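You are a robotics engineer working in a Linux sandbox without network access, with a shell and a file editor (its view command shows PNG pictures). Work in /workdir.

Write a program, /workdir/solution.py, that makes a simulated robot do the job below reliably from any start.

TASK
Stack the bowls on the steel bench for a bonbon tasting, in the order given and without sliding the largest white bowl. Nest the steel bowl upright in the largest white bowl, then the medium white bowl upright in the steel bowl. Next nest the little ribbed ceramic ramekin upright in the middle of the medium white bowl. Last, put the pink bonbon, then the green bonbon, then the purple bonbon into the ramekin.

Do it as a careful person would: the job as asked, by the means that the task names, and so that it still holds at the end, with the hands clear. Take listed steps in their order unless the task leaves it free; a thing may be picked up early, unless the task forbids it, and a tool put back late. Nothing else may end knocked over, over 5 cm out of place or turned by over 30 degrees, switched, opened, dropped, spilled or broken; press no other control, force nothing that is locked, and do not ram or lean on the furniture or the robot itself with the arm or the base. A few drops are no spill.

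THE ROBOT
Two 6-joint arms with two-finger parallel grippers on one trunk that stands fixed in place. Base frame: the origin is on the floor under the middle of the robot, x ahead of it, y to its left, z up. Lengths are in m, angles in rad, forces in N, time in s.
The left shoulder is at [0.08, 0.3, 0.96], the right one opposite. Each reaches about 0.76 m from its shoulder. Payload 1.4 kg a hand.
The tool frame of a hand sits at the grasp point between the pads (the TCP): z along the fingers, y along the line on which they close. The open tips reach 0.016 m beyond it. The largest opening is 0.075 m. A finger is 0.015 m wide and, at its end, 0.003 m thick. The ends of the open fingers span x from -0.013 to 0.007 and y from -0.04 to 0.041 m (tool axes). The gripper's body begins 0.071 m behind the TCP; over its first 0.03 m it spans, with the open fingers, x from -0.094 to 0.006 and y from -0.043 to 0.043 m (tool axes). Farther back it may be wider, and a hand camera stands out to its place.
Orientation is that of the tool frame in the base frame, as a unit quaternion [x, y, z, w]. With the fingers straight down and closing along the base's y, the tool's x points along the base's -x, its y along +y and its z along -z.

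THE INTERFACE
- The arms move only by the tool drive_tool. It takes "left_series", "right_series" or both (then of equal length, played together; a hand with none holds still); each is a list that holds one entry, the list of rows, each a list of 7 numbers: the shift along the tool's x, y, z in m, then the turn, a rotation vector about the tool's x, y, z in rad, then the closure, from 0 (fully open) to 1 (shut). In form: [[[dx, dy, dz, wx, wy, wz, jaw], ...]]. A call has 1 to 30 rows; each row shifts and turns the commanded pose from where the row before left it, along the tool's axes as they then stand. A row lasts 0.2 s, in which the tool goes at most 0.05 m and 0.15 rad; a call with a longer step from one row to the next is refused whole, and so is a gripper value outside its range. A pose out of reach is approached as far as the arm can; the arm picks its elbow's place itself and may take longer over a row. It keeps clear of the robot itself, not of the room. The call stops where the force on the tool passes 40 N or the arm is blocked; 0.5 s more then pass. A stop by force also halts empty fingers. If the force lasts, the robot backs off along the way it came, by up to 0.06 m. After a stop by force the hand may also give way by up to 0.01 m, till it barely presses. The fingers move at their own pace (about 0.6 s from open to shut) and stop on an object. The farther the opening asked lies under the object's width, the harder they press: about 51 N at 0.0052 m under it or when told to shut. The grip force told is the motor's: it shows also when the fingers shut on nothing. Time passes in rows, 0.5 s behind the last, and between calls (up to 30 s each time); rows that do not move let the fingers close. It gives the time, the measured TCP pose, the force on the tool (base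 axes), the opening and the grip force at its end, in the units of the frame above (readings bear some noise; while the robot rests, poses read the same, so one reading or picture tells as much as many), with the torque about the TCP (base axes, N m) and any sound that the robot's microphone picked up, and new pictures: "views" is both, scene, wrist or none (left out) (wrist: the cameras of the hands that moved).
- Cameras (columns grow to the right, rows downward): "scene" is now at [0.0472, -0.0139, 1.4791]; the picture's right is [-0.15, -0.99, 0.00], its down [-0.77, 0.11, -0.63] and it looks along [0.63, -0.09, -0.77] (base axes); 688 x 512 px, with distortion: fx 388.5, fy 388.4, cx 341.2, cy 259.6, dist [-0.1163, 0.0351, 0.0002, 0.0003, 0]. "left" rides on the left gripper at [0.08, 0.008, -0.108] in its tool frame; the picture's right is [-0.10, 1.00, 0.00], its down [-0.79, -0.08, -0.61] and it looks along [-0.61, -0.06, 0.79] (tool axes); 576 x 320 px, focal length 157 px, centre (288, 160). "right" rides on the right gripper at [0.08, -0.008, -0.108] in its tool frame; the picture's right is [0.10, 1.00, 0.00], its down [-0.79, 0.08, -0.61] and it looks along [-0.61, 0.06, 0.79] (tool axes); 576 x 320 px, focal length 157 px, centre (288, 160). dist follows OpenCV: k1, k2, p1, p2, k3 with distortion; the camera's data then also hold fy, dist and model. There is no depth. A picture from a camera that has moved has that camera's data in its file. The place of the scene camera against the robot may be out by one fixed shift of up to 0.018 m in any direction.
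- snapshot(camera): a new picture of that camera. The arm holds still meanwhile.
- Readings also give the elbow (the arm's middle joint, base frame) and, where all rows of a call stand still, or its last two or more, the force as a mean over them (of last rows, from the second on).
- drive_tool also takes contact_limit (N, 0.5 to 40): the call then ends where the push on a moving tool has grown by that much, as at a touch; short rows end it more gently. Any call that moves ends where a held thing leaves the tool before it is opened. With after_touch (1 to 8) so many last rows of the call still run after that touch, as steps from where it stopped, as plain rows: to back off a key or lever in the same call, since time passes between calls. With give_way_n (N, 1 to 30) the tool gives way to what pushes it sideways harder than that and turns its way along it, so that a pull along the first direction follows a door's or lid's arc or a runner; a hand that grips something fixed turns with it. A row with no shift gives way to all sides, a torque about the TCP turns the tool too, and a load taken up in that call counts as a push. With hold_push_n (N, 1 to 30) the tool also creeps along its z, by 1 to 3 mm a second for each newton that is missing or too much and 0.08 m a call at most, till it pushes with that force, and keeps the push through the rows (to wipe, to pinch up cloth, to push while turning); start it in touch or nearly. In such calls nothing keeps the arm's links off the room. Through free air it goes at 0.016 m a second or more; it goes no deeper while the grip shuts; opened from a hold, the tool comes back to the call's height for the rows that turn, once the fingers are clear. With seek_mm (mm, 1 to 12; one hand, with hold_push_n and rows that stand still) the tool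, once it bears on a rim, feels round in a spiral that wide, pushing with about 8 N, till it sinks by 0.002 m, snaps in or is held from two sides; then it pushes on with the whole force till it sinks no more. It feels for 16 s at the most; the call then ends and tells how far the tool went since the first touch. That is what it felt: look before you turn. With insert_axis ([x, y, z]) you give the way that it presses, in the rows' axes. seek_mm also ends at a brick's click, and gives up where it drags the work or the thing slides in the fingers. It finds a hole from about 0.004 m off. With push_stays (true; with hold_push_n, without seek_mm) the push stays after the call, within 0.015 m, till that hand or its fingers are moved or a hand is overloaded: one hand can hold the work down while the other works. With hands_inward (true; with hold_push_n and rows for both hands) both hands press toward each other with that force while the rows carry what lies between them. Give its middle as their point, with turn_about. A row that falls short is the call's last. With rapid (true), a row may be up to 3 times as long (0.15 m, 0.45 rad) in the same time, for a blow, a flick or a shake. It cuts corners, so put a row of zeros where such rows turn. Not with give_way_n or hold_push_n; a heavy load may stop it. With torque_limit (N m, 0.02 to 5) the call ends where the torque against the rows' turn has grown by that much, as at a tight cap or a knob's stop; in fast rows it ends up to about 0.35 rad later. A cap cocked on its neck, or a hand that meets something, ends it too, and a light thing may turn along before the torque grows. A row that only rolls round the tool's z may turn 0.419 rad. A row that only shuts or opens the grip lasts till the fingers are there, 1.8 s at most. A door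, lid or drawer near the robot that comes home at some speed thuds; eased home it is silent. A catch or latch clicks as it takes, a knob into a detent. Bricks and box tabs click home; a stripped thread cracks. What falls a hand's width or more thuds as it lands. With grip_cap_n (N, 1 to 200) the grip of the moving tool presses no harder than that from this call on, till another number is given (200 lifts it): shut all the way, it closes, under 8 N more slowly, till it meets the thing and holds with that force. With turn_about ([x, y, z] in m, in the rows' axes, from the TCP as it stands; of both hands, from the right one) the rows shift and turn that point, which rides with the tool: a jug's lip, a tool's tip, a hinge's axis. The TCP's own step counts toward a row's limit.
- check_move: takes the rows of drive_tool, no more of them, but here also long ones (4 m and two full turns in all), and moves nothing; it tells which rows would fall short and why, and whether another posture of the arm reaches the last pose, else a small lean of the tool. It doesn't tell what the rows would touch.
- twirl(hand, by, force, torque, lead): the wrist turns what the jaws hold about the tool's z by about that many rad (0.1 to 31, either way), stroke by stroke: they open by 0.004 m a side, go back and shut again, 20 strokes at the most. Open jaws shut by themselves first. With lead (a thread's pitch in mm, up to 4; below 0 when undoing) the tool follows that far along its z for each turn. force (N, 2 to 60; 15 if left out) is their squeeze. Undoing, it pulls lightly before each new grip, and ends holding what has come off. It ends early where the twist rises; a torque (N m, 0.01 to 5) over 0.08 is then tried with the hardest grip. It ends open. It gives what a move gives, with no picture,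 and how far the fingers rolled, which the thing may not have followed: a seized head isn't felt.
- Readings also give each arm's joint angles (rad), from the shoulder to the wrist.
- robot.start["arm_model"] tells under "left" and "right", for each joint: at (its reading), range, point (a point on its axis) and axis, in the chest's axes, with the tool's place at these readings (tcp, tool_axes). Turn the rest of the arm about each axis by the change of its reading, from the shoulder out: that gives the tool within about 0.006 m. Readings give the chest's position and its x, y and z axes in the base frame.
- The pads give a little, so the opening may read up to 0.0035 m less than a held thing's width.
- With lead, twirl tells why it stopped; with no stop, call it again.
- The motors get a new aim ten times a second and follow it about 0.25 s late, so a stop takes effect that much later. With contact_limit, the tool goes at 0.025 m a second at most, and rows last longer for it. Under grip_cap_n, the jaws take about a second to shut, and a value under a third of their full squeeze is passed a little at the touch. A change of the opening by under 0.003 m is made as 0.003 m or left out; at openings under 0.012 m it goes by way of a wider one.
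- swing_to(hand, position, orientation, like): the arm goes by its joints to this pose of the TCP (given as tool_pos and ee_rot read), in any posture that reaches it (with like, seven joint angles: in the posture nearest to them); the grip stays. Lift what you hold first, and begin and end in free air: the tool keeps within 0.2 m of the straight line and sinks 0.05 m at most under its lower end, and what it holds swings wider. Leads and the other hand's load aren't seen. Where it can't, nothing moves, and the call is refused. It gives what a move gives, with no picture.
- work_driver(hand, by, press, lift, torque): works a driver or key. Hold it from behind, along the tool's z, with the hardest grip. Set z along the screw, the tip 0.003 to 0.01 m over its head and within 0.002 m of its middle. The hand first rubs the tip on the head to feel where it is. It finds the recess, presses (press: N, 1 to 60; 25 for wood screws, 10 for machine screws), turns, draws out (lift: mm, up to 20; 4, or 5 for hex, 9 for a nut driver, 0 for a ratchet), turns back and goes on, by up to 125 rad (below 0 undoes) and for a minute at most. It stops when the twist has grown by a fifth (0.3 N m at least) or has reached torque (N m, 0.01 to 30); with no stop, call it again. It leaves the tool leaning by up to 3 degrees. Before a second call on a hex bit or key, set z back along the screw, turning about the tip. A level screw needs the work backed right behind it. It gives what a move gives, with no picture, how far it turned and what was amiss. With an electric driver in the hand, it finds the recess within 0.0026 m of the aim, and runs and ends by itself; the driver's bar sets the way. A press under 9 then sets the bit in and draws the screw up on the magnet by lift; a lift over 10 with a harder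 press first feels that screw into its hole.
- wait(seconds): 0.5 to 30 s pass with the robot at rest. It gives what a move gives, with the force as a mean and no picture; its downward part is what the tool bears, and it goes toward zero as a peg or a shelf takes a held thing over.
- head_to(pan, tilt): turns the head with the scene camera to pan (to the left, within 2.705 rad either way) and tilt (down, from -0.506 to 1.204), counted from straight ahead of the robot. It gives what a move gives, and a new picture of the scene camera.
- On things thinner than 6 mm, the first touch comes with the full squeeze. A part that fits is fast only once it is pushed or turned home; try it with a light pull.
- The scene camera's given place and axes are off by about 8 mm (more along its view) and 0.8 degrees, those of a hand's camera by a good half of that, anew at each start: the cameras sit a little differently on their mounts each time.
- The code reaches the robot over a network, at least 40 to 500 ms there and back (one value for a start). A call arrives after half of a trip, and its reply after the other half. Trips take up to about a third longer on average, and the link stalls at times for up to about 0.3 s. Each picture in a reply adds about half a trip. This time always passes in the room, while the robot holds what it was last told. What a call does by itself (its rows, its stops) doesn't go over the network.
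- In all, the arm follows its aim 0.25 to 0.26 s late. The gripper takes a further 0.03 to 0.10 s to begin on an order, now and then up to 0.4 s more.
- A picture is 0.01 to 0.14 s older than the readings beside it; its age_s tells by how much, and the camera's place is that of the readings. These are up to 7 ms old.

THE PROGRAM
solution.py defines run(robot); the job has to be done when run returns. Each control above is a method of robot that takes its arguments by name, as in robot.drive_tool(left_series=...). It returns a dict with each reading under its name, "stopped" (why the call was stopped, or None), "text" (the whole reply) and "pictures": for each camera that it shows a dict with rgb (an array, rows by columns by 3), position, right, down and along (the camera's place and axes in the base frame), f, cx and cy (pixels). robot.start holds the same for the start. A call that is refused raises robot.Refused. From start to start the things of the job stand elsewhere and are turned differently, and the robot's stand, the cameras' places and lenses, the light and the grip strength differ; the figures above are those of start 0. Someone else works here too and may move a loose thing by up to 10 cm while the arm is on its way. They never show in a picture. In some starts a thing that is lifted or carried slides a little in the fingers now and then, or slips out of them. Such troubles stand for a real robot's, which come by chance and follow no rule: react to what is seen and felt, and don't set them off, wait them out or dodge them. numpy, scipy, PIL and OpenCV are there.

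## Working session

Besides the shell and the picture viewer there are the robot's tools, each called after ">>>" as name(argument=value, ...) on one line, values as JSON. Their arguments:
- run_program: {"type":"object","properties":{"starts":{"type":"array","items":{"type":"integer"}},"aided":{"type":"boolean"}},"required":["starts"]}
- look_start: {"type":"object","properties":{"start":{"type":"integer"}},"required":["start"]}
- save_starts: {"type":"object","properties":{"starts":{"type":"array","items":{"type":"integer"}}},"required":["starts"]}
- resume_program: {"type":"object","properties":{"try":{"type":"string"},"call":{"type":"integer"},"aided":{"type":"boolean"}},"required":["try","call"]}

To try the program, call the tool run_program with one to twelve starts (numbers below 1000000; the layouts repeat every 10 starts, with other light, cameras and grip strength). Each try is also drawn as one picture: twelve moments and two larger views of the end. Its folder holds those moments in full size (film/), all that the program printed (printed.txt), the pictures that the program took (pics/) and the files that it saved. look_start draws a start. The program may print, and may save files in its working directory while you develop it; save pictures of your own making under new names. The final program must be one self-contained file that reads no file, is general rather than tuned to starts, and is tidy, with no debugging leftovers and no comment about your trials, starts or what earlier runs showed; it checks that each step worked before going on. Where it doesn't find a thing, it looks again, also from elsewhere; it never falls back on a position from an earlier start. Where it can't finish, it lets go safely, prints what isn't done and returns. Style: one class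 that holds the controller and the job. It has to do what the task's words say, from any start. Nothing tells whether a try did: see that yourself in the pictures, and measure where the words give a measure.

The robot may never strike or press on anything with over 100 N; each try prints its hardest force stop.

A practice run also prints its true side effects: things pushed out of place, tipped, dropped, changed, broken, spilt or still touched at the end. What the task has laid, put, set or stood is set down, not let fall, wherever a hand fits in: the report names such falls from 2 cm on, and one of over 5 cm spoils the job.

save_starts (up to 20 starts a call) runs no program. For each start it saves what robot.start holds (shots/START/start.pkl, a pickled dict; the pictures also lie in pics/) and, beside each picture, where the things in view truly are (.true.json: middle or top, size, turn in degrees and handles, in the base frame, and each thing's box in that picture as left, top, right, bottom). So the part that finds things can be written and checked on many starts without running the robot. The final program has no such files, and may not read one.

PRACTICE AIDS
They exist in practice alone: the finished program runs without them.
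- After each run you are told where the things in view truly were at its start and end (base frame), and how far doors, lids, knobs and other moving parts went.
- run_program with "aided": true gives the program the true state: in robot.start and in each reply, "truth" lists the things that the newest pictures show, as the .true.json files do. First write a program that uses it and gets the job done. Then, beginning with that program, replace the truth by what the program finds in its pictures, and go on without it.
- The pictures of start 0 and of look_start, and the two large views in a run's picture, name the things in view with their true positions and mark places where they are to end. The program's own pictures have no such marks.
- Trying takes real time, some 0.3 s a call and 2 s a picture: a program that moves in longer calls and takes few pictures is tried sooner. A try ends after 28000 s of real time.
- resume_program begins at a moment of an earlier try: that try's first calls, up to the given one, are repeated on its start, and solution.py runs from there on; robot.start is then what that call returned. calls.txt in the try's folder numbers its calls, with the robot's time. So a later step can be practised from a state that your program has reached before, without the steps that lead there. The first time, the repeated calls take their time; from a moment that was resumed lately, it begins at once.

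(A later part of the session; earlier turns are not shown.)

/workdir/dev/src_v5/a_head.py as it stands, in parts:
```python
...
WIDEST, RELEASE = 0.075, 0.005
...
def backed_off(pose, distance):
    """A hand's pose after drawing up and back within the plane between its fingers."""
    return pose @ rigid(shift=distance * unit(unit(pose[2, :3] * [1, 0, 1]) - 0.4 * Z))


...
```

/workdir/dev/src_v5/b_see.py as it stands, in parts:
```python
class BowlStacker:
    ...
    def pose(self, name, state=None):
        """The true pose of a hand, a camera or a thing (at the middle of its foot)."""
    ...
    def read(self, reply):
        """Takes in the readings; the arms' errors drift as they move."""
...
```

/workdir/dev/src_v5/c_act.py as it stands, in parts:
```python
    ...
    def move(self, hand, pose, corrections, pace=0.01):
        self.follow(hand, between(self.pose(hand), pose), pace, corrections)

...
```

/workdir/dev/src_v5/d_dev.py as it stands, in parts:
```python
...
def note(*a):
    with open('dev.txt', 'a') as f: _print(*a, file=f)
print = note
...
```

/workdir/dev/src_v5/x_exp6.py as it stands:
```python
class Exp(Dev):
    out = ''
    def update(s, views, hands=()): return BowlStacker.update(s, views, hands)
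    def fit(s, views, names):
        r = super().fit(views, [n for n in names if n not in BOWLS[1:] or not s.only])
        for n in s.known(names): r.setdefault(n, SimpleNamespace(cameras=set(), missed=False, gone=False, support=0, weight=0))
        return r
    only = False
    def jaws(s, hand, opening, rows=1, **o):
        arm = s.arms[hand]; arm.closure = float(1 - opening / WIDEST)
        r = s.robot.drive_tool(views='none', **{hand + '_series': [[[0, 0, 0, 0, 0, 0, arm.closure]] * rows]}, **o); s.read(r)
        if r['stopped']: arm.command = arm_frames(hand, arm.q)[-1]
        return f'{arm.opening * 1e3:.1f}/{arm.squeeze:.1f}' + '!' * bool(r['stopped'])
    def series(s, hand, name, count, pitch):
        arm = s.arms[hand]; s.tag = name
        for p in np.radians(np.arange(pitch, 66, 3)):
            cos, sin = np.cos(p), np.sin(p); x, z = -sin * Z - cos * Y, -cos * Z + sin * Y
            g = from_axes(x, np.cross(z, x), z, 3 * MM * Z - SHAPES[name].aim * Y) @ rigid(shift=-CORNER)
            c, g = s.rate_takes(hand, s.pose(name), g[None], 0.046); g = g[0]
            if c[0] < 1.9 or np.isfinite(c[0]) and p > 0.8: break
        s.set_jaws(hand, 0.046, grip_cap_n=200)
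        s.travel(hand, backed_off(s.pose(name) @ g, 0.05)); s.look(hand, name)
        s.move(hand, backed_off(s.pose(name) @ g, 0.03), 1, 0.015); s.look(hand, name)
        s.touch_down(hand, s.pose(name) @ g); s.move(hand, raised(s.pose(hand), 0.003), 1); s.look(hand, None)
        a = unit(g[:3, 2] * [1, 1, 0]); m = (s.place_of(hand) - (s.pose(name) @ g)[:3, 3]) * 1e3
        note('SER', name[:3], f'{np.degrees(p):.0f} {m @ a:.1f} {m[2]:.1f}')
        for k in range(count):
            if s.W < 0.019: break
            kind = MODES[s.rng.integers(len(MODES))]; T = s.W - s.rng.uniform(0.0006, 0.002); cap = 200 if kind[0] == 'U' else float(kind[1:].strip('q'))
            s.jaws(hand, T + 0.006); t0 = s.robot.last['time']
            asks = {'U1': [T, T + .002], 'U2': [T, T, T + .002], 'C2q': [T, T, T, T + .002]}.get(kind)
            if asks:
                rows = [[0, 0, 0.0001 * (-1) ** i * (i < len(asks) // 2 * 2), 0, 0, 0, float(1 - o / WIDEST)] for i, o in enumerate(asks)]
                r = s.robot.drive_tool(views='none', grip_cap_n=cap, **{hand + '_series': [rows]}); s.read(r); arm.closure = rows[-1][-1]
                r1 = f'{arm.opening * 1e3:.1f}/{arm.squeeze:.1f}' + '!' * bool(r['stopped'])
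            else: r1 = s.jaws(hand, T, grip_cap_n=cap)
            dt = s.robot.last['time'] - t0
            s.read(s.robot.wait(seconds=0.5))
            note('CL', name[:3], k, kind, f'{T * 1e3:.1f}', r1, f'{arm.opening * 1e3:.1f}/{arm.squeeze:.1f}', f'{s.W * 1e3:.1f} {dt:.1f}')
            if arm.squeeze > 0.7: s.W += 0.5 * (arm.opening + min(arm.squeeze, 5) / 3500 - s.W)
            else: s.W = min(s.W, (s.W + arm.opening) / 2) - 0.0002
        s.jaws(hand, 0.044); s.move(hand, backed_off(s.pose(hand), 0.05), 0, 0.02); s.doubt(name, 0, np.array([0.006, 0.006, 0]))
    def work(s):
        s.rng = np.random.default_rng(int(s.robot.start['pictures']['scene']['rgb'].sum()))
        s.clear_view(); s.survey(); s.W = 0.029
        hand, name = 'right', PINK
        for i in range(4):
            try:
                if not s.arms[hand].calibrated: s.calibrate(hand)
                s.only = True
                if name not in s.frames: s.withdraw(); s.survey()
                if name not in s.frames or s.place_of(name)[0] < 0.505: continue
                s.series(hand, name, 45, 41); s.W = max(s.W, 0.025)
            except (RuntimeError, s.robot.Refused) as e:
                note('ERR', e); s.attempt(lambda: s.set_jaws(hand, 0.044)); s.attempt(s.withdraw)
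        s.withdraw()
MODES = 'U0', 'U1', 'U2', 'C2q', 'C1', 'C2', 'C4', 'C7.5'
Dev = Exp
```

```bash
cd /workdir; cat runs/016_start29/dev.txt | cut -c1-420 | head -24; for s in 21 23 29; do grep -h "^SER" runs/027_start$s/dev.txt | cut -c1-700; done
```

```text
step 75: | +0 dt 1.4 75.0>26.5 26.5 26.5 | +1 dt 1.2 75.0>26.0 26.0 26.0 | +2 dt 1.3 75.0>26.0 26.0 26.0 | +3 dt 1.5 74.7>26.0 26.0 26.0 | +5 dt 1.9 75.0>26.2 26.2 26.2 | still dt 1.3 26.5 26.5
step 68: | +0 dt 1.5 68.0>26.0 26.0 26.0 | +1 dt 1.1 67.5>26.2 26.2 26.2 | +2 dt 1.3 68.0>26.0 26.0 26.0 | +3 dt 1.5 67.8>26.0 26.0 26.0 | +5 dt 1.9 67.8>26.0 26.0 26.0 | still dt 1.1 26.5 26.5
step 61: | +0 dt 0.9 61.5>26.5 26.5 26.5 | +1 dt 1.1 61.5>26.5 26.5 26.5 | +2 dt 1.4 61.5>26.5 26.5 26.5 | +3 dt 1.5 61.5>26.5 26.5 26.5 | +5 dt 2.0 61.5>26.5 26.5 26.5 | still dt 1.2 26.5 26.5
step 54: | +0 dt 1.5 54.5>26.5 26.5 26.5 | +1 dt 1.1 54.5>26.5 26.5 26.5 | +2 dt 1.4 54.5>26.5 26.5 26.5 | +3 dt 1.5 54.5>26.5 26.5 26.5 | +5 dt 1.9 54.5>26.5 26.5 26.5 | still dt 1.2 26.5 26.5
step 47: | +0 dt 0.9 47.5>26.5 26.5 26.5 | +1 dt 1.2 47.5>26.5 26.5 26.5 | +2 dt 1.3 47.5>26.5 26.5 26.5 | +3 dt 1.6 47.5>26.5 26.5 26.5 | +5 dt 1.9 47.5>26.5 26.5 26.5 | still dt 1.1 26.5 26.5
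step 40: | +0 dt 1.5 40.5>26.5 26.5 26.5 | +1 dt 1.1 40.5>26.5 26.5 26.5 | +2 dt 1.3 40.5>26.5 26.5 26.5 | +3 dt 1.5 40.5>26.5 26.5 26.5 | +5 dt 1.9 40.5>26.5 26.5 26.5 | still dt 1.2 26.5 26.5
step 35: | +0 dt 0.9 35.5>26.5 26.5 26.5 | +1 dt 1.1 35.5>26.5 26.5 26.5 | +2 dt 1.4 35.5>26.5 26.5 26.5 | +3 dt 1.5 35.5>26.5 26.5 26.5 | +5 dt 2.0 35.5>26.5 26.5 26.5 | still dt 1.1 26.5 26.5
step 32: | +0 dt 1.4 32.5>26.5 26.5 26.5 | +1 dt 1.2 32.5>26.5 26.5 26.5 | +2 dt 1.3 32.5>26.5 26.5 26.5 | +3 dt 1.6 32.5>26.5 26.5 26.5 | +5 dt 1.9 32.5>26.5 26.5 26.5 | still dt 1.1 26.5 26.5
step 29.5: | +0 dt 1.4 29.5>26.5 26.5 26.5 | +1 dt 1.1 29.5>26.5 26.5 26.5 | +2 dt 1.3 29.5>26.5 26.5 26.5 | +3 dt 1.6 29.5>26.5 26.5 26.5 | +5 dt 1.9 29.5>26.5 26.5 26.5 | still dt 1.5 26.5 26.5
ramp 1: | +0 dt 4.9 44.5>26.5 26.5 26.5 | +0 dt 4.5 44.5>26.5 26.5 26.5 | +1 dt 4.6 44.5>26.5 26.5 26.5 | +2 dt 4.8 44.5>26.5 26.5 26.5 | +3 dt 5.0 44.5>26.5 26.5 26.5
ramp 2: | +0 dt 2.5 44.5>26.5 26.5 26.5 | +0 dt 2.5 44.5>26.5 26.5 26.5 | +1 dt 2.8 44.5>26.5 26.5 26.5 | +2 dt 2.9 44.5>26.5 26.5 26.5 | +3 dt 3.2 44.5>25.5 25.5 25.5
ramp 3.1: | +0 dt 1.9 44.5>26.7 26.7 26.7 | +0 dt 2.0 43.7>26.7 26.7 26.7 | +1 dt 2.1 43.7>26.7 26.7 26.7 | +2 dt 2.3 43.7>26.7 26.7 26.7 | +3 dt 2.6 43.7>26.0 26.0 26.0
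ramp 5: | +0 dt 1.5 44.0>26.0 26.0 26.0 | +0 dt 1.5 44.0>26.5 26.5 26.5 | +1 dt 1.8 43.5>26.5 26.5 26.5 | +2 dt 1.9 43.5>26.5 26.5 26.5 | +3 dt 2.2 43.5>26.5 26.5 26.5
cap 3: | +0 dt 1.5 43.5>24.5 21.5 21.5 | +1 dt 1.1 43.5>31.5 22.5 22.5 | +2 dt 1.8 43.5>23.0 23.0 23.0 | +3 dt 1.5 44.0>25.7 22.7 22.7 | +4 dt 1.8 43.7>21.7 21.7 21.7 | +5 dt 2.0 43.7>21.7 21.7 21.7 | +6 dt 2.1 43.7>21.7 21.7 21.7 | +8 dt 2.6 43.7>21.7 21.7 21.7
cap 6: | +0 dt 1.0 43.7>31.8 22.7 22.7 | +1 dt 1.1 43.7>30.7 21.7 21.7 | +2 dt 1.4 43.7>28.8 22.7 22.7 | +3 dt 1.7 43.7>22.7 22.7 22.7 | +4 dt 1.7 43.7>21.7 21.7 21.7 | +5 dt 1.9 43.7>22.7 22.7 22.7 | +6 dt 2.1 43.7>23.0 23.0 23.0 | +8 dt 2.5 44.0>22.0 22.0 22.0
time: 514.1
left_tool_pos: [0.398, 0.299, 0.9244]
left_ee_rot: [0.005, 1.0, -0.003, 0.0]
left_ft_force: [-0.6, -0.1, 0.5]
left_ft_torque: [-0.01, 0.02, 0.04]
left_opening: 0.022
left_gripper_force: 0.1
left_joint angles: [0.002, 0.438, 0.0, 1.51, 1.194, 1.566, -0.007]
left_elbow: [0.192, 0.3001, 1.1991]
SER pin 38  [-0,-1] |b 28.2>28.1/1.6 27.5>27.3/1.9 26.8>27.0/3.1 |a 28.4>27.3/2.0 27.8>27.5/1.3 26.9>27.0/3.0 [0,1] |a 28.4>27.5/1.1 27.4>27.8/0.7 26.2>27.0/1.8 25.5>26.1/5.7 |a 28.5>28.4/0.2 27.2>27.5/0.7 26.0>27.0/2.5 [0,0] |a 28.4>27.0/3.7 |a 28.5>28.7/0.2 27.2>27.3/2.4 [-0,-0] |b 28.8>29.3/0.1 27.5>27.5/1.6 26.7>27.0/1.7 26.0>27.0/3.0 |b 28.4>28.1/0.8 27.2>27.5/1.2 26.3>27.0/2.9 [0,-1] |a 28.3>27.3/1.3 27.4>27.5/0.9 26.3>27.0/1.7 25.6>26.7/3.0 |b 28.3>28.7/0.0 27.0>27.0/2.1 26.4>26.7/3.3 
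SER pin 44  [-0,-1] |a 28.5>28.7/0.0 27.2>27.3/1.4 26.4>26.7/2.8 |a 28.8>28.7/0.0 27.5>27.8/0.9 26.4>27.3/2.4 [2,-1] |b 28.7>29.3/0.1 27.4>27.5/1.2 26.5>27.0/2.0 25.9>26.1/5.8 |b 28.3>28.1/0.0 27.0>27.3/1.1 26.0>26.7/2.6 [0,0] |a 28.2>27.0/1.9 27.6>27.3/0.1 26.3>26.7/2.8 |b 28.7>28.7/0.5 27.4>27.8/0.0 26.1>26.4/3.0 [1,1] |a 28.3>27.8/0.6 27.0>26.4/4.2 |b 28.6>27.5/1.4 27.7>27.8/0.3 26.4>27.0/1.9 25.8>26.7/2.6 [1,0] |b 28.6>27.3/1.5 27.7>28.4/0.5 26.5>26.7/3.1 |a 28.6>28.7/0.1 27.3>27.0/1.4 26.4>26.7/3.5 
SER gre 38  [-2,-0] |a 28.6>29.3/1.2 27.7>27.5/2.6 |a 28.7>28.4/0.2 27.4>27.8/2.0 26.8>26.7/4.7 [-0,-0] |a 28.4>28.7/0.2 27.1>26.7/5.4 |a 28.5>28.7/0.0 27.2>28.1/1.7 26.5>27.5/2.7 [-0,-1] |a 28.3>27.8/1.6 27.5>28.1/1.4 26.6>26.4/0.0! 25.3>24.6/0.4 FAIL
SER gre 44  [-1,1] |b 28.3>27.5/0.0 27.0>26.4/0.0 25.7>25.5/0.1 FAIL
SER pur 32  [0,-1] |a 28.7>29.0/1.4 27.9>27.0/1.5 27.1>26.1/0.6 25.8>25.5/1.5 25.0>24.9/1.6 FAIL
SER pur 32  [1,-1] |a 28.2>29.0/1.3 27.3>27.5/0.1 26.0>25.5/0.0 24.7>23.8/2.3 |a 28.4>29.0/0.1 27.1>25.8/0.0 25.8>24.9/0.1 24.5>24.1/1.5 FAIL
SER pin 38  [-1,-2] |a 28.8>27.6/6.1 |a 28.5>28.8/1.9 27.9>28.4/2.2 27.4>28.0/3.1 [-1,-2] |a 28.8>28.0/1.4 27.9>28.0/1.2 27.0>27.6/3.1 |a 28.6>28.4/0.3 27.3>28.0/2.6 [-1,-2] |b 28.3>27.2/5.3 |b 28.4>28.0/1.2 27.5>27.6/3.0 [0,-2] |a 28.6>28.0/0.7 27.4>27.2/1.8 26.7>27.2/3.6 |b 28.7>29.2/0.1 27.4>26.8/2.8 [0,-2] |b 28.6>29.2/0.2 27.3>27.6/1.9 26.6>27.2/2.2 26.1>26.8/4.0 |a 28.8>28.8/0.1 27.5>26.4/6.7 
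SER pin 44  [-0,-0] |b 28.4>28.0/0.2 27.1>27.2/2.2 26.6>26.8/3.8 |b 28.6>28.8/0.3 27.3>27.6/1.1 26.3>27.2/3.6 [-2,-0] |b 28.6>27.2/1.1 27.6>26.8/3.0 |a 28.2>27.2/1.0 27.2>26.8/2.9 [-0,-2] |b 28.2>28.8/0.0 26.9>27.2/2.6 |a 28.4>28.0/0.3 27.1>27.2/1.5 26.3>26.8/2.5 [-0,-2] |b 28.3>28.0/0.2 27.0>26.4/2.5 |b 28.7>28.4/0.1 27.4>27.6/0.1 26.1>26.0/2.7 [1,-3] |b 28.5>28.0/0.1 27.2>27.2/0.8 26.1>26.8/2.3 |a 28.5>28.8/0.1 27.2>24.8/1.7 26.5>27.2/0.1 25.2>25.2/0.9 FAIL
SER gre 38  [-1,-2] |a 28.2>29.2/0.3 26.9>26.4/2.5 |b 28.5>28.8/0.3 27.2>27.2/2.0 26.6>26.8/3.1 [-1,-3] |a 28.8>27.2/1.8 28.1>28.4/0.1 26.8>26.8/2.4 |a 28.2>28.0/0.5 27.0>27.2/1.7 26.2>26.4/3.0 [0,-3] |b 28.4>27.2/2.2 27.9>28.0/0.1 26.6>25.2/5.1 |a 28.4>27.2/0.1 27.1>26.4/1.9 26.5>26.4/1.8 25.8>26.0/2.6 [0,-3] |a 28.6>28.0/0.1 27.3>27.2/0.0 26.0>26.4/0.5 24.8>25.6/2.1 FAIL
SER gre 44  [-0,-3] |b 28.2>26.8/0.4 26.9>26.8/0.0 25.6>26.0/0.9 24.5>25.2/2.4 |a 28.3>28.4/0.0 27.0>27.2/0.0 25.7>25.6/1.1 24.7>25.2/2.4 [-0,-3] |a 28.8>27.2/0.1 27.5>27.2/0.1 26.2>26.0/0.5 24.9>25.2/0.8 FAIL
SER pur 26  [-0,2] |a 28.4>33.6/1.2 28.4>27.2/0.6 27.2>26.0/0.1 25.9>26.4/0.0 24.6>23.6/1.7 FAIL
SER pin 38  [0,2] |a 28.3>29.3/0.7 27.1>27.0/0.0! 25.8>26.0/0.1 24.5>25.0/0.0 FAIL
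SER pin 44  [1,1] |a 28.3>28.0/0.1 27.0>27.0/0.0 25.7>26.2/1.4 24.9>25.7/1.7 FAIL
SER gre 47  [1,1] |a 28.8>27.8/4.3 |b 28.3>27.0/5.6 [1,2] |a 28.7>27.8/3.2 |a 28.2>27.2/7.1 [-0,-1] |b 28.2>28.0/4.2! |a 28.7>29.5/0.5 27.4>27.2/4.4 [-0,-1] |a 28.4>28.5/2.2 27.9>28.3/3.4 |b 28.3>28.5/1.8 27.6>28.3/3.1 [1,-3] |a 28.7>28.5/1.2 27.8>27.5/0.1 26.5>25.7/2.0 25.9>26.2/1.8 25.2>25.5/1.7 FAIL
SER gre 47  [1,-0] |b 28.7>30.0/1.7 28.0>28.3/1.7 27.3>26.7/2.2 26.8>27.2/2.1 26.2>25.5/0.7 25.1>24.8/2.5 |a 28.7>27.8/0.0 27.4>26.7/0.0 26.1>25.7/0.0 24.8>24.3/1.5 FAIL
SER pur 26  [-1,1] |b 28.3>27.0/3.7 |a 28.4>27.5/3.2 [-1,2] |b 28.7>28.0/2.7 |b 28.4>27.5/3.4 [-1,1] |a 28.5>28.0/1.9 27.9>28.3/1.4 27.0>27.8/2.5 |b 28.6>28.8/0.7 27.4>27.5/2.8 [1,1] |a 28.6>34.0/2.1 28.6>28.0/2.7 |b 28.6>29.0/0.2 27.3>27.0/4.9 [1,2] |a 28.2>28.3/1.7! 27.5>27.0/4.8 |b 28.6>28.5/1.4 27.8>27.2/4.5 
SER pur 32  [0,-1] |a 28.4>28.0/1.2 27.4>27.5/2.0 26.8>26.5/4.9 |a 28.7>28.5/0.4 27.4>27.0/2.4 [-1,-1] |a 28.3>27.5/1.7 27.6>27.5/0.9 26.5>26.0/2.3 |a 28.3>28.0/0.0 27.0>27.0/0.1 25.7>25.5/2.1 25.2>24.5/1.2 FAIL
```

```bash
cd /workdir; for s in 21 22 23 29; do echo == $s; grep -h "^PROBES" runs/020_start$s/dev.txt | cut -c1-200; done; tail -n 22 runs/018_start23/solution.py | cut -c1-200; cut -c1-260 runs/018_start23/dev.txt | grep -v "^\[" | head -40
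```

```text
== 21
PROBES  37.0:36.5/0.1 30.1:29.9/0.2 29.3:29.0/1.4 28.5:29.6/0.0 27.7:27.0/2.1 26.9:27.3/1.0 26.1:24.6/1.8 25.3:26.4/0.1
PROBES  37.0:37.4/0.0 30.1:30.7/0.1 29.3:29.6/0.0 28.5:28.4/0.0 27.7:27.3/0.2 26.9:27.3/0.0 26.1:26.4/1.0 25.3:25.5/0.1
PROBES  37.0:37.4/0.1 30.1:29.9/0.2 29.3:29.6/0.0 28.5:28.7/0.0 27.7:27.8/1.1 26.9:27.0/2.4 26.1:26.1/0.0 25.3:25.2/0.6
PROBES  37.0:37.1/0.0 30.1:29.6/0.0 29.3:29.6/0.2 28.5:28.4/0.7 27.7:27.8/1.5 26.9:27.3/3.1
PROBES  37.0:37.4/0.6 30.1:29.6/0.0 29.3:29.6/0.6 28.5:28.4/0.1 27.7:27.3/0.1 26.9:26.4/0.1 26.1:26.4/0.1 25.3:25.5/0.4
PROBES  37.0:36.8/0.0 30.1:29.9/0.1 29.3:29.3/0.1 28.5:28.4/0.9 27.7:27.8/2.4 26.9:27.3/3.5
PROBES  37.0:37.1/0.1 30.1:29.6/0.0 29.3:29.6/0.0 28.5:28.4/0.1 27.7:27.5/1.2 26.9:25.8/4.2
PROBES  37.0:36.8/0.1 30.1:29.9/0.1 29.3:29.3/0.1 28.5:28.1/0.4 27.7:27.3/1.4 26.9:25.8/5.6
PROBES  37.0:37.4/0.1 30.1:30.4/0.0 29.3:29.3/0.1 28.5:28.4/0.0 27.7:27.5/1.3 26.9:27.0/2.6! 26.1:26.1/0.9 25.3:25.5/1.9
PROBES  37.0:36.8/0.1 30.1:29.9/1.1 29.3:29.0/0.1 28.5:27.0/5.8
PROBES  37.0:37.4/0.4 30.1:30.4/0.1 29.3:29.3/0.0 28.5:28.4/0.3 27.7:27.8/1.9 26.9:26.1/7.1
PROBES  37.0:37.1/0.0 30.1:29.6/0.0 29.3:29.6/0.3 28.5:28.7/0.1 27.7:27.8/1.3 26.9:27.3/2.5 26.1:26.7/4.3
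== 22
PROBES  37.0:37.0/0.0 30.1:30.4/0.1 29.3:29.0/0.8 28.5:26.7/2.4 27.7:26.7/6.7!
PROBES  37.0:36.6/0.1 30.1:30.4/0.0 29.3:29.7/0.0 28.5:28.7/0.1 27.7:28.1/1.6 26.9:25.1/7.9
PROBES  37.0:37.0/0.2 30.1:29.7/0.3 29.3:29.7/0.0 28.5:28.4/0.8 27.7:27.7/1.9 26.9:27.4/3.2
PROBES  37.0:37.3/0.0 30.1:30.4/0.3 29.3:29.0/0.2 28.5:28.4/1.1 27.7:27.7/2.0 26.9:27.1/2.8 26.1:26.7/3.3
PROBES  37.0:38.0/4.1 30.1:30.0/0.2 29.3:29.0/0.4 28.5:28.4/1.3 27.7:27.7/1.7 26.9:27.4/2.9 26.1:26.1/7.8!
PROBES  37.0:37.3/0.1 30.1:29.7/0.0 29.3:29.7/0.4 28.5:28.7/0.0 27.7:28.1/0.0 26.9:27.4/0.1 26.1:26.1/0.1 25.3:25.4/1.4
PROBES  37.0:36.3/0.0 30.1:30.4/0.1 29.3:29.4/0.1 28.5:28.4/0.1 27.7:27.4/0.1 26.9:27.4/0.1 26.1:26.1/0.3 25.3:25.4/1.5
PROBES  37.0:37.0/0.1 30.1:30.7/0.0 29.3:29.4/0.3 28.5:28.4/0.1 27.7:27.4/0.0 26.9:26.4/0.6 26.1:26.4/0.2 25.3:25.4/0.9
PROBES  37.0:37.6/1.3 30.1:29.7/0.2 29.3:29.7/0.2 28.5:28.7/0.7 27.7:27.7/0.0 26.9:26.4/0.1 26.1:26.4/0.1 25.3:25.4/0.7
PROBES  37.0:37.3/0.0 30.1:30.4/0.5 29.3:29.4/0.0 28.5:28.4/0.1 27.7:27.4/0.1 26.9:26.7/0.4 26.1:25.7/0.2 25.3:25.4/0.6
PROBES  37.0:37.6/0.1 30.1:30.7/0.4 29.3:29.4/0.2 28.5:28.4/0.3 27.7:28.1/0.1 26.9:26.7/0.1 26.1:25.7/0.1 25.3:25.7/0.0
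== 23
PROBES  37.0:37.2/0.3 30.1:30.4/0.1 29.3:29.6/0.5 28.5:28.4/0.0 27.7:27.2/0.0 26.9:27.2/0.1 26.1:25.6/0.1 25.3:25.6/0.1
PROBES  37.0:36.8/0.0 30.1:29.6/0.1 29.3:29.6/0.4 28.5:28.8/0.6 27.7:28.0/1.4 26.9:27.2/3.3
PROBES  37.0:37.2/0.2 30.1:29.6/0.0 29.3:29.6/0.0 28.5:28.8/0.2 27.7:27.2/0.4 26.9:26.8/0.1 26.1:26.0/0.1 25.3:24.8/0.5
PROBES  37.0:37.2/0.7 30.1:30.0/0.2 29.3:29.2/1.1 28.5:28.0/0.3 27.7:28.0/0.7 26.9:27.2/0.6 26.1:25.6/0.3 25.3:25.6/0.0
PROBES  37.0:36.8/0.0 30.1:29.6/0.0 29.3:29.6/0.0 28.5:28.8/1.2 27.7:28.0/1.7 26.9:26.4/5.0!
PROBES  37.0:36.8/0.2 30.1:31.2/3.0 29.3:31.2/2.2 28.5:28.0/1.1 27.7:28.0/0.2 26.9:27.2/0.2 26.1:26.4/0.0 25.3:25.2/0.0
PROBES  37.0:37.2/0.2 30.1:30.4/0.4 29.3:28.8/0.1 28.5:28.8/0.0 27.7:27.6/0.1 26.9:27.2/1.2 26.1:26.4/2.7 25.3:24.8/0.0!
PROBES  37.0:36.8/0.3 30.1:30.0/0.3 29.3:29.2/0.4 28.5:28.0/0.6 27.7:27.6/0.1 26.9:27.2/0.6 26.1:26.4/0.1 25.3:24.8/0.0
PROBES  37.0:36.8/0.5 30.1:29.6/0.1 29.3:29.6/0.1 28.5:28.8/0.1 27.7:27.6/0.1 26.9:26.4/0.2 26.1:26.0/0.1 25.3:25.2/0.0
== 29
PROBES  37.0:37.0/0.8 30.1:30.0/0.2 29.3:29.0/0.1 28.5:28.8/0.0 27.7:28.0/0.4 26.9:27.0/3.5!
PROBES  37.0:37.0/0.1 30.1:30.0/0.0 29.3:29.0/0.0 28.5:29.0/0.2 27.7:28.0/0.6 26.9:27.0/2.9 26.1:26.7/3.2
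PROBES  37.0:37.0/0.1 30.1:30.2/0.1 29.3:29.5/1.7 28.5:29.0/2.5 27.7:27.0/4.0!
PROBES  37.0:37.5/0.0 30.1:30.5/0.1 29.3:29.5/0.0 28.5:28.8/1.7 27.7:28.3/2.7 26.9:26.7/0.1! 26.1:26.0/0.2 25.3:25.5/0.1
PROBES  37.0:37.0/0.0 30.1:29.7/0.2 29.3:28.8/0.0 28.5:28.8/0.0 27.7:27.8/0.1 26.9:26.5/0.1 26.1:26.5/0.0 25.3:25.5/0.0
PROBES  37.0:36.7/0.1 30.1:30.0/0.1 29.3:29.0/0.0 28.5:28.0/0.1 27.7:27.8/0.6 26.9:26.7/0.0 26.1:25.7/0.3 25.3:25.7/0.1
PROBES  37.0:36.5/0.1 30.1:30.0/0.1 29.3:29.0/1.1 28.5:28.5/2.0 27.7:28.0/3.1
PROBES  37.0:37.0/0.2 30.1:30.0/0.2 29.3:29.5/2.1 28.5:29.0/3.0 27.7:28.0/0.8 26.9:25.7/9.6!
PROBES  37.0:36.5/0.0 30.1:29.5/0.0 29.3:29.3/0.1 28.5:28.5/0.2 27.7:26.5/5.4
PROBES  37.0:36.5/0.0 30.1:30.5/0.1 29.3:29.5/0.2 28.5:28.5/0.6 27.7:27.5/0.2 26.9:26.5/0.2 26.1:26.5/0.1 25.3:25.3/0.8
PROBES  37.0:36.5/0.0 30.1:30.5/0.1 29.3:29.5/0.0 28.5:28.5/0.0 27.7:27.5/0.7 26.9:26.5/0.0 26.1:26.5/0.1 25.3:25.5/0.1
PROBES  37.0:37.0/0.0 30.1:30.0/0.4 29.3:29.0/0.4 28.5:28.3/0.3 27.7:28.0/0.0 26.9:27.2/0.0 26.1:26.2/0.1 25.3:25.3/0.1
import numpy as np
def run(robot):
    f = open('dev.txt', 'w')
    def show(tag, r): print(tag, {k: v for k, v in r.items() if k in ('time', 'taken', 'left_opening', 'left_gripper_force')}, repr(r['text'][:160]), file=f)
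    show('drive', robot.drive_tool(left_series=[[[0, 0, -0.04, 0, 0, 0, 0]]], views='none'))
    show('check', robot.check_move(left_series=[[[0, 0, -0.01, 0, 0, 0, 0]]]))
    show('snap', robot.snapshot(camera='left'))
    for i in range(3): show('head', robot.head_to(pan=0, tilt=0.75))
    for i in range(2): show('wait', robot.wait(seconds=0.5))
    for i in range(3): show('still', robot.drive_tool(left_series=[[[0, 0, 0, 0, 0, 0, 0]]], views='none'))
    for i in range(3): show('right', robot.drive_tool(right_series=[[[0, 0, 0, 0, 0, 0, 0]]], views='none'))
    for i in range(2): show('snap', robot.snapshot(camera='left'))
    f.close()
drive {'time': 0.8, 'left_opening': 0.0752, 'left_gripper_force': 0.0} 'time: 0.8\nleft_tool_pos: [0.3954, 0.2989, 0.9223]\nleft_ee_rot: [0.005, 1.0, 0.003, -0.011]\nleft_ft_force: [2.5, -0.7, -2.3]\nleft_ft_torque: [-0.02, -0.02, 0.01]'
check {} 'every row is in reach'
snap {'taken': ''} 'taken'
head {'time': 2.2, 'left_opening': 0.0752, 'left_gripper_force': 0.1} 'time: 2.2\nleft_tool_pos: [0.3954, 0.2989, 0.9224]\nleft_ee_rot: [0.005, 1.0, 0.003, -0.011]\nleft_ft_force: [1.5, -0.7, -1.5]\nleft_ft_torque: [0.03, -0.01, -0.03]'
head {'time': 3.4, 'left_opening': 0.0752, 'left_gripper_force': 0.0} 'time: 3.4\nleft_tool_pos: [0.3955, 0.2989, 0.9225]\nleft_ee_rot: [0.005, 1.0, 0.003, -0.011]\nleft_ft_force: [1.8, -0.3, -1.2]\nleft_ft_torque: [0.02, -0.04, 0.05]\n'
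head {'time': 4.6, 'left_opening': 0.0752, 'left_gripper_force': 0.2} 'time: 4.6\nleft_tool_pos: [0.3955, 0.2989, 0.9226]\nleft_ee_rot: [0.005, 1.0, 0.003, -0.011]\nleft_ft_force: [0.9, -0.2, -1.6]\nleft_ft_torque: [0.0, -0.03, 0.0]\nle'
wait {'time': 5.8, 'left_opening': 0.0752, 'left_gripper_force': 0.0} 'time: 5.8\nleft_tool_pos: [0.3955, 0.2989, 0.9226]\nleft_ee_rot: [0.005, 1.0, 0.003, -0.011]\nleft_ft_force: [0.8, 0.0, -1.7]\nleft_mean force: [1.36, -0.32, -1.36]'
wait {'time': 6.9, 'left_opening': 0.0752, 'left_gripper_force': 0.0} 'time: 6.9\nleft_tool_pos: [0.3956, 0.2989, 0.9227]\nleft_ee_rot: [0.005, 1.0, 0.003, -0.011]\nleft_ft_force: [1.1, 0.3, -1.0]\nleft_mean force: [1.06, -0.23, -1.31]'
still {'time': 7.7, 'left_opening': 0.0752, 'left_gripper_force': 0.0} 'time: 7.7\nleft_tool_pos: [0.3956, 0.2989, 0.9227]\nleft_ee_rot: [0.005, 1.0, 0.003, -0.01]\nleft_ft_force: [1.6, 0.9, -1.7]\nleft_mean force: [1.14, 0.12, -1.39]\nl'
still {'time': 8.5, 'left_opening': 0.0752, 'left_gripper_force': 0.0} 'time: 8.5\nleft_tool_pos: [0.3956, 0.2989, 0.9228]\nleft_ee_rot: [0.005, 1.0, 0.003, -0.01]\nleft_ft_force: [2.0, -0.5, -1.6]\nleft_mean force: [1.08, -0.18, -1.58]'
still {'time': 9.3, 'left_opening': 0.0752, 'left_gripper_force': 0.1} 'time: 9.3\nleft_tool_pos: [0.3957, 0.2989, 0.9228]\nleft_ee_rot: [0.005, 1.0, 0.003, -0.01]\nleft_ft_force: [0.2, -0.3, -1.1]\nleft_mean force: [1.1, 0.17, -1.42]\nl'
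right {'time': 10.2, 'left_opening': 0.0752, 'left_gripper_force': 0.0} 'time: 10.2\nleft_tool_pos: [0.3954, 0.2989, 0.923]\nleft_ee_rot: [0.005, 1.0, 0.003, -0.01]\nleft_ft_force: [0.5, 0.1, -2.0]\nleft_mean force: [1.36, -0.19, -1.56]\n'
right {'time': 11.0, 'left_opening': 0.0752, 'left_gripper_force': 0.0} 'time: 11.0\nleft_tool_pos: [0.3954, 0.2989, 0.923]\nleft_ee_rot: [0.005, 1.0, 0.003, -0.01]\nleft_ft_force: [1.6, -0.8, -1.3]\nleft_mean force: [1.44, 0.29, -1.43]\n'
right {'time': 11.8, 'left_opening': 0.0752, 'left_gripper_force': 0.1} 'time: 11.8\nleft_tool_pos: [0.3954, 0.2989, 0.9231]\nleft_ee_rot: [0.005, 1.0, 0.003, -0.01]\nleft_ft_force: [1.6, -0.1, -1.4]\nleft_mean force: [1.17, 0.11, -1.13]'
snap {'taken': ''} 'taken'
snap {'taken': ''} 'taken'
```

```bash
cd /workdir/dev; python3 - <<'EOF'
s=open('src/x_exp6.py').read()
a=s.index("        for k in range(count):");b=s.index("        s.jaws(hand, 0.044); s.move(hand, backed_off(s.pose(hand), 0.05)")
new='''        for k in range(count):
            if s.W < 0.0155: break
            kind = MODES[s.rng.integers(len(MODES))]; T = s.W - s.rng.uniform(0.0008, 0.0018); cap = 200 if kind[0] == 'U' else 2
            up = 0.014 if 'L' in kind else 0.006
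            pre = s.jaws(hand, T + up, grip_cap_n=cap); t0 = s.robot.last['time']
            asks = {'m': [T], 's': [T], 'e': [T, T + .001], 'f': [T, T + .001, T + .001, T + .001], 'g': [T] * 4 + [T + .001] * 2}.get(kind[1])
            if asks:
                rows = []
                for o in asks: s.sg = -s.sg; rows.append([0, 0, 0.0002 * s.sg, 0, 0, 0, float(1 - o / WIDEST)])
                r = s.robot.drive_tool(views='none', **{hand + '_series': [rows]}); s.read(r); arm.closure = rows[-1][-1]
                r1 = f'{arm.opening * 1e3:.1f}/{arm.squeeze:.1f}' + '!' * bool(r['stopped'])
            else: r1 = s.jaws(hand, T)
            dt = s.robot.last['time'] - t0
            if kind[1] == 's': time.sleep(2.5)
            s.read(s.robot.wait(seconds=1.0))
            note('CL', name[:3], k, kind, f'{T * 1e3:.1f}', r1, f'{arm.opening * 1e3:.1f}/{arm.squeeze:.1f}', f'{s.W * 1e3:.1f} {dt:.1f}', pre)
            if arm.squeeze > 0.7: s.W += 0.5 * (arm.opening + min(arm.squeeze, 7) / 3500 - s.W)
            else: s.W = min(s.W, (s.W + arm.opening) / 2) - 0.0002
'''
s=s[:a]+new+s[b:]
s=s.replace("    only = False\n","    only = False; sg = 1\n").replace("s.series(hand, name, 45, 41); s.W = max(s.W, 0.025)","s.series(hand, name, 40, 41); s.W += 0.001")
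s=s.replace("MODES = 'U0', 'U1', 'U2', 'C2q', 'C1', 'C2', 'C4', 'C7.5'","MODES = 'U0', 'Um', 'Us', 'Us', 'Ue', 'Ue', 'Uf', 'UeL', 'Cs', 'Cg'")
open('src/x_exp8.py','w').write(s)
EOF
cat src/a_head.py src/b_see.py src/c_act.py src/d_dev.py src/x_exp8.py > ../solution.py; python3 -c "import ast;ast.parse(open('../solution.py').read())"; tail -n 22 src/x_exp8.py | head -8
```

```text
            if kind[1] == 's': time.sleep(2.5)
            s.read(s.robot.wait(seconds=1.0))
            note('CL', name[:3], k, kind, f'{T * 1e3:.1f}', r1, f'{arm.opening * 1e3:.1f}/{arm.squeeze:.1f}', f'{s.W * 1e3:.1f} {dt:.1f}', pre)
            if arm.squeeze > 0.7: s.W += 0.5 * (arm.opening + min(arm.squeeze, 7) / 3500 - s.W)
            else: s.W = min(s.W, (s.W + arm.opening) / 2) - 0.0002
        s.jaws(hand, 0.044); s.move(hand, backed_off(s.pose(hand), 0.05), 0, 0.02); s.doubt(name, 0, np.array([0.006, 0.006, 0]))
    def work(s):
        s.rng = np.random.default_rng(int(s.robot.start['pictures']['scene']['rgb'].sum()))
```

>>> run_program(starts=[21,23,29,13], aided=true)

```text
start 21: the program ran to its end; ended at 378 s after 276 calls; force stops 0; side effects: bonbon rose broken; picture: runs/031_start21/film.png
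truly, at the start (base frame, m): mixing bowl middle [0.711, -0.399, 0.938], turned -163.0 degrees; mixing bowl middle [0.69, -0.06, 0.943], turned 0.0 degrees; weighing bowl middle [0.746, 0.182, 0.935], turned 87.0 degrees; ramekin middle [0.657, 0.369, 0.923], turned -126.0 degrees; heart bonbon middle [0.59, -0.182, 0.907], turned 0.0 degrees; pointed bonbon middle [0.566, 0.141, 0.912], turned -48.0 degrees; domed bonbon middle [0.627, 0.132, 0.909], turned 29.0 degrees; round bonbon middle [0.65, 0.48, 0.91], turned 0.0 degrees
truly, at the end (base frame, m): mixing bowl middle [0.711, -0.399, 0.938], turned -163.0 degrees; mixing bowl middle [0.69, -0.06, 0.943], turned 0.0 degrees; weighing bowl middle [0.746, 0.182, 0.935], turned 87.0 degrees; ramekin middle [0.657, 0.369, 0.923], turned -126.0 degrees; heart bonbon middle [0.593, -0.181, 0.907], turned 6.0 degrees; pointed bonbon middle [0.566, 0.141, 0.912], turned -48.0 degrees; domed bonbon middle [0.627, 0.132, 0.909], turned 29.0 degrees; round bonbon middle [0.65, 0.48, 0.91], turned 0.0 degrees

start 23: the program ran to its end; ended at 397 s after 279 calls; force stops 0; side effects: bonbon rose broken; picture: runs/031_start23/film.png
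truly, at the start (base frame, m): mixing bowl middle [0.675, -0.392, 0.938], turned 83.0 degrees; mixing bowl middle [0.584, -0.062, 0.943], turned 102.0 degrees; weighing bowl middle [0.64, 0.16, 0.935], turned 0.0 degrees; ramekin middle [0.587, 0.397, 0.923], turned -20.0 degrees; heart bonbon middle [0.601, -0.262, 0.907], turned 163.0 degrees; pointed bonbon middle [0.599, 0.286, 0.912], turned 10.0 degrees; domed bonbon middle [0.518, 0.139, 0.909], turned 81.0 degrees; round bonbon middle [0.6, 0.48, 0.91], turned 0.0 degrees; domed bonbon middle [0.829, 0.385, 0.913], turned -100.0 degrees; open gift box middle [0.84, 0.23, 0.916], turned -90.0 degrees
truly, at the end (base frame, m): mixing bowl middle [0.675, -0.392, 0.938], turned 83.0 degrees; mixing bowl middle [0.584, -0.062, 0.943], turned 102.0 degrees; weighing bowl middle [0.64, 0.16, 0.935], turned 0.0 degrees; ramekin middle [0.587, 0.397, 0.923], turned -20.0 degrees; heart bonbon middle [0.617, -0.256, 0.908], turned 169.0 degrees; pointed bonbon middle [0.599, 0.286, 0.912], turned 10.0 degrees; domed bonbon middle [0.518, 0.139, 0.909], turned 81.0 degrees; round bonbon middle [0.6, 0.48, 0.91], turned 0.0 degrees

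start 29: the program ran to its end; ended at 379 s after 253 calls; force stops 0; side effects: bonbon rose broken; picture: runs/031_start29/film.png
truly, at the start (base frame, m): mixing bowl middle [0.648, -0.429, 0.938], turned -72.0 degrees; mixing bowl middle [0.64, -0.11, 0.943], turned 0.0 degrees; weighing bowl middle [0.64, 0.11, 0.935], turned 0.0 degrees; ramekin middle [0.567, 0.324, 0.923], turned 75.0 degrees; heart bonbon middle [0.524, -0.238, 0.907], turned 177.0 degrees; pointed bonbon middle [0.634, 0.218, 0.912], turned -79.0 degrees; domed bonbon middle [0.517, 0.081, 0.909], turned -146.0 degrees; round bonbon middle [0.6, 0.43, 0.91], turned 0.0 degrees; domed bonbon middle [0.829, 0.335, 0.913], turned -100.0 degrees; domed bonbon middle [0.828, 0.397, 0.913], turned -105.0 degrees
truly, at the end (base frame, m): mixing bowl middle [0.648, -0.429, 0.938], turned -72.0 degrees; mixing bowl middle [0.64, -0.11, 0.943], turned 0.0 degrees; weighing bowl middle [0.64, 0.11, 0.935], turned 0.0 degrees; ramekin middle [0.567, 0.324, 0.923], turned 75.0 degrees; heart bonbon middle [0.522, -0.236, 0.907], turned -175.0 degrees; pointed bonbon middle [0.634, 0.218, 0.912], turned -79.0 degrees; domed bonbon middle [0.517, 0.081, 0.909], turned -146.0 degrees; round bonbon middle [0.6, 0.43, 0.91], turned 0.0 degrees

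start 13: the program ran to its end; ended at 290 s after 217 calls; force stops 0; side effects: bonbon rose broken; picture: runs/031_start13/film.png
truly, at the start (base frame, m): mixing bowl middle [0.675, -0.392, 0.938], turned 83.0 degrees; mixing bowl middle [0.584, -0.062, 0.943], turned 102.0 degrees; weighing bowl middle [0.64, 0.16, 0.935], turned 0.0 degrees; ramekin middle [0.587, 0.397, 0.923], turned -20.0 degrees; heart bonbon middle [0.601, -0.262, 0.907], turned 163.0 degrees; pointed bonbon middle [0.599, 0.286, 0.912], turned 10.0 degrees; domed bonbon middle [0.518, 0.139, 0.909], turned 81.0 degrees; round bonbon middle [0.6, 0.48, 0.91], turned 0.0 degrees; domed bonbon middle [0.829, 0.385, 0.913], turned -100.0 degrees
truly, at the end (base frame, m): mixing bowl middle [0.675, -0.392, 0.938], turned 83.0 degrees; mixing bowl middle [0.584, -0.062, 0.943], turned 102.0 degrees; weighing bowl middle [0.64, 0.16, 0.935], turned 0.0 degrees; ramekin middle [0.587, 0.397, 0.923], turned -20.0 degrees; heart bonbon middle [0.61, -0.27, 0.907], turned 170.0 degrees; pointed bonbon middle [0.599, 0.286, 0.912], turned 10.0 degrees; domed bonbon middle [0.518, 0.139, 0.909], turned 81.0 degrees; round bonbon middle [0.6, 0.48, 0.91], turned 0.0 degrees
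```

```bash
cd /workdir/dev; cat > cl2.py <<'EOF'
import sys,glob,collections
import numpy as np
R=collections.defaultdict(list)
for run in sys.argv[1:]:
  for d in sorted(glob.glob(f'/workdir/runs/{int(run):03d}_start*')):
    L=[l.split() for l in open(d+'/dev.txt') if l.startswith('CL ')]
    P=lambda x:tuple(map(float,x.strip('!').split('/')))
    for i,l in enumerate(L):
        T=float(l[4]);o1,f1=P(l[5]);o2,f2=P(l[6]);W=float(l[7]);stop='!' in l[5]
        R[l[3]].append((T,o1,f1,o2,f2,W,stop,float(l[8]),d[-2:],i))
for k in sorted(R):
    out=[]
    for T,o1,f1,o2,f2,W,stop,dt,s,i in R[k]:
        if max(f1,f2)<0.7 and not stop: continue
        out.append(f'{W-T:.1f}:{o1-T:+.1f}/{f1:.0f}{"!" if stop else ""}>{o2-T:+.1f}/{f2:.0f}')
    free=[o2-T for T,o1,f1,o2,f2,W,stop,dt,s,i in R[k] if max(f1,f2)<0.7 and not stop]
    print(k,len(out),' '.join(out)); print('    free',np.round(free,1).tolist())
EOF
python3 cl2.py 31
```

```text
Cg 17 1.3:-0.2/3>-0.2/2 1.5:-0.7/2>-0.7/2 0.9:+0.4/2>+0.4/2 1.7:+0.4/3>+0.4/4 1.1:+0.6/1>+0.6/1 1.1:-0.2/4>-0.2/4 1.7:+0.3/7>+0.3/7 1.0:+0.4/2>+0.4/1 1.0:-0.3/4>-0.3/4 1.6:+0.2/6>+0.2/7 1.2:+0.7/2>+0.7/2 1.1:+0.0/3>+0.0/3 1.6:+0.3/3>+0.3/2 0.9:-0.3/1>-0.3/1 1.1:+0.6/2>+0.6/1 1.1:+0.7/2>+0.7/2 1.7:-0.6/2>-0.6/2
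    free [-0.7, 1.6, 0.8, 0.1, -0.2, 0.3, -1.0, 1.3]
Cs 14 0.9:-0.3/4>-0.3/4 0.9:-0.3/1>-0.3/1 1.0:-0.2/2>-0.2/2 1.1:+0.5/2>+0.2/2 1.1:+0.5/2>+0.5/2 0.9:-0.4/5>-0.4/5 0.8:+0.2/2>+0.2/2 1.3:+0.4/2>+0.4/2 1.2:+0.2/3!>+0.2/3 1.1:+0.4/1>+0.4/2 1.4:+12.4/2>+12.4/1 1.5:-0.4/2>-0.8/1 1.0:-0.2/4>-0.2/3 1.5:-0.1/6>-0.1/6
    free [0.2, 0.5]
U0 20 1.2:+0.3/2>+0.3/3 1.5:-0.7/8!>-0.7/9 1.4:-0.7/9!>-0.7/9 0.9:+0.3/2>+0.3/1 1.1:-1.0/8>-1.0/8 0.9:+0.3/2>+0.3/2 1.0:+0.7/13>+0.7/8 1.2:-0.7/8>-0.7/8 1.4:+0.6/3>+0.6/4 0.9:-0.6/9!>-0.6/9 0.9:+0.2/2>+0.2/1 1.7:-2.0/37!>-2.4/35 1.3:+0.3/0!>+0.3/0 1.8:-4.1/30!>-0.1/0 1.5:+0.2/3>+0.2/3 1.5:+0.3/3>+0.3/3 1.5:+0.4/3>+0.4/3 1.4:+0.5/3>+0.5/3 0.9:+0.2/2!>+0.2/2 1.2:+0.1/3>+0.1/3
    free [-0.1, 0.3, 0.0, 0.4, -0.5, 0.1]
Ue 23 1.2:-0.7/7>-0.7/6 1.4:-0.8/8!>-0.8/8 1.0:-0.2/0>-0.2/1 1.3:+0.3/3>+0.3/4 1.7:+0.7/5>+0.7/5 1.2:+0.4/3>+0.4/3 1.0:+0.5/2>+0.5/2 1.5:+0.8/2>+0.8/2 1.6:+0.5/4>+0.5/4 1.4:+0.3/3>+0.3/3 1.7:-0.1/8>-0.1/8 1.3:+0.6/5>+0.6/4 1.2:+0.3/1>+0.3/1 1.4:+0.5/3>+0.5/3 1.2:+0.3/1>+0.3/1 1.4:+0.6/3>+0.6/4 1.4:-0.5/8>-0.5/8 1.0:-0.8/8>-0.8/8 1.1:+0.4/3>+0.4/2 1.5:+0.3/4>+0.3/3 1.5:+0.1/2>+0.1/2 1.1:+0.0/2>+0.0/3 1.6:+0.9/3>+0.9/3
    free [1.2, 0.2, 0.0, 0.3, 0.9, -0.5, 2.1, 1.8, 1.4, 0.0, 0.2, -0.1, -0.3, 2.1, 2.2, 2.2, -0.3, 0.1, 2.2, 0.5]
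UeL 15 1.1:+0.4/2>+0.4/1 1.3:+0.2/3>+0.2/3 1.4:-0.6/8>-0.6/8 1.7:+0.2/4>+0.2/3 1.3:-0.7/8>-0.7/8 1.3:-0.7/9>-0.7/9 1.1:-0.1/1>-0.1/1 1.3:+0.4/3>+0.4/3 0.9:+0.3/1>+0.3/1 1.5:+0.2/4>+0.2/4 1.2:+0.1/1>+0.1/1 1.2:-0.5/9>-0.5/8 1.3:-0.8/8>-0.8/8 1.6:+0.3/4>+0.3/4 1.5:+0.5/2>+0.5/2
    free [-0.1, 0.4, 1.1, -0.2, 2.1, -0.4, -0.5, 0.3, 0.5, 1.1, 1.1]
Uf 19 1.3:+0.2/3>+0.2/3 1.3:-0.7/7>-0.7/7 0.8:+0.3/2>+0.3/2 1.5:-0.6/8>-0.6/7 1.4:+0.6/2>+0.6/2 1.6:-0.2/2>-0.2/2 0.9:+0.6/1>+0.6/1 1.5:+0.1/4>+0.1/4 1.3:-0.8/8>-0.8/8 1.7:+0.2/2>+0.2/2 1.6:-0.2/3>-0.2/2 1.3:+0.5/3>+0.5/2 1.7:+0.6/3>+0.6/3 1.2:+0.9/12>+0.9/11 1.3:+0.1/2>+0.1/2 1.2:+0.1/2>+0.1/2 1.2:+0.5/1>+0.5/1 1.7:+0.4/4>+0.4/4 1.6:+0.8/2>+0.8/3
    free [0.1, 2.1, 0.9, 0.1, 2.2, 0.7, 0.1]
Um 13 1.5:-2.7/34!>-2.7/34 0.8:-0.1/1>-0.1/1 1.4:-0.7/9>-0.7/8 1.8:+0.6/4>+0.6/5 1.3:-0.7/7>-0.7/7 1.7:+0.5/4>+0.5/4 0.9:+0.1/2!>+0.1/2 1.5:+0.2/0!>+0.2/0 1.4:-0.4/9>-0.4/9 1.8:-2.5/36!>-2.9/34 1.2:-0.6/8!>-0.6/8 0.8:+0.3/1>+0.3/2 1.5:+0.4/4>+0.4/4
    free [-0.5, 0.2, -0.3, 0.2, 0.4, 0.5, 0.4, 0.2]
Us 37 1.3:-0.7/7!>-0.7/7 1.3:-0.7/7!>-0.7/7 1.4:+0.0/1!>+0.0/2 1.0:-1.0/7!>-1.0/7 1.5:+0.3/2>+0.3/2 1.0:+0.1/2!>+0.1/2 1.5:+0.1/2>+0.1/1 1.7:-0.6/7!>-0.6/8 1.2:-1.0/8>-1.0/8 1.6:-0.5/2!>-0.2/0 1.3:-1.0/7>-1.0/7 1.8:+0.2/4>+0.2/4 1.3:-0.7/10!>-0.7/9 1.4:+0.5/3>+0.5/3 1.5:-0.5/8!>-0.5/8 1.0:+0.1/2>+0.1/2 0.9:+0.3/3>+0.3/3 1.0:-0.8/8>-0.8/7 1.6:+0.0/3!>+0.0/3 1.5:+0.5/4>+0.5/4 1.7:+0.1/0!>+0.1/0 1.7:-0.2/2>-0.2/2 1.0:+0.4/2>+0.4/2 1.6:+0.7/4>+0.7/4 1.6:+0.6/4>+0.6/4 1.0:+0.6/3>+0.6/4 1.1:+0.5/3>+0.5/3 1.1:-0.9/7!>-0.9/8 1.7:+0.1/1>+0.1/0 1.8:+0.5/4>+0.5/4 1.0:-0.7/8>-0.7/7 1.3:-0.6/8>-0.6/7 1.0:+0.4/1>+0.4/1 1.0:-0.8/8>-0.8/8 1.0:+0.2/1>+0.2/1 1.8:+0.7/4>+0.7/4 1.7:+0.1/2>-0.2/2
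    free [0.0, 0.5, 0.1, -0.2, 0.1, 0.6, -0.2, 0.0, -0.4, 0.3]
```

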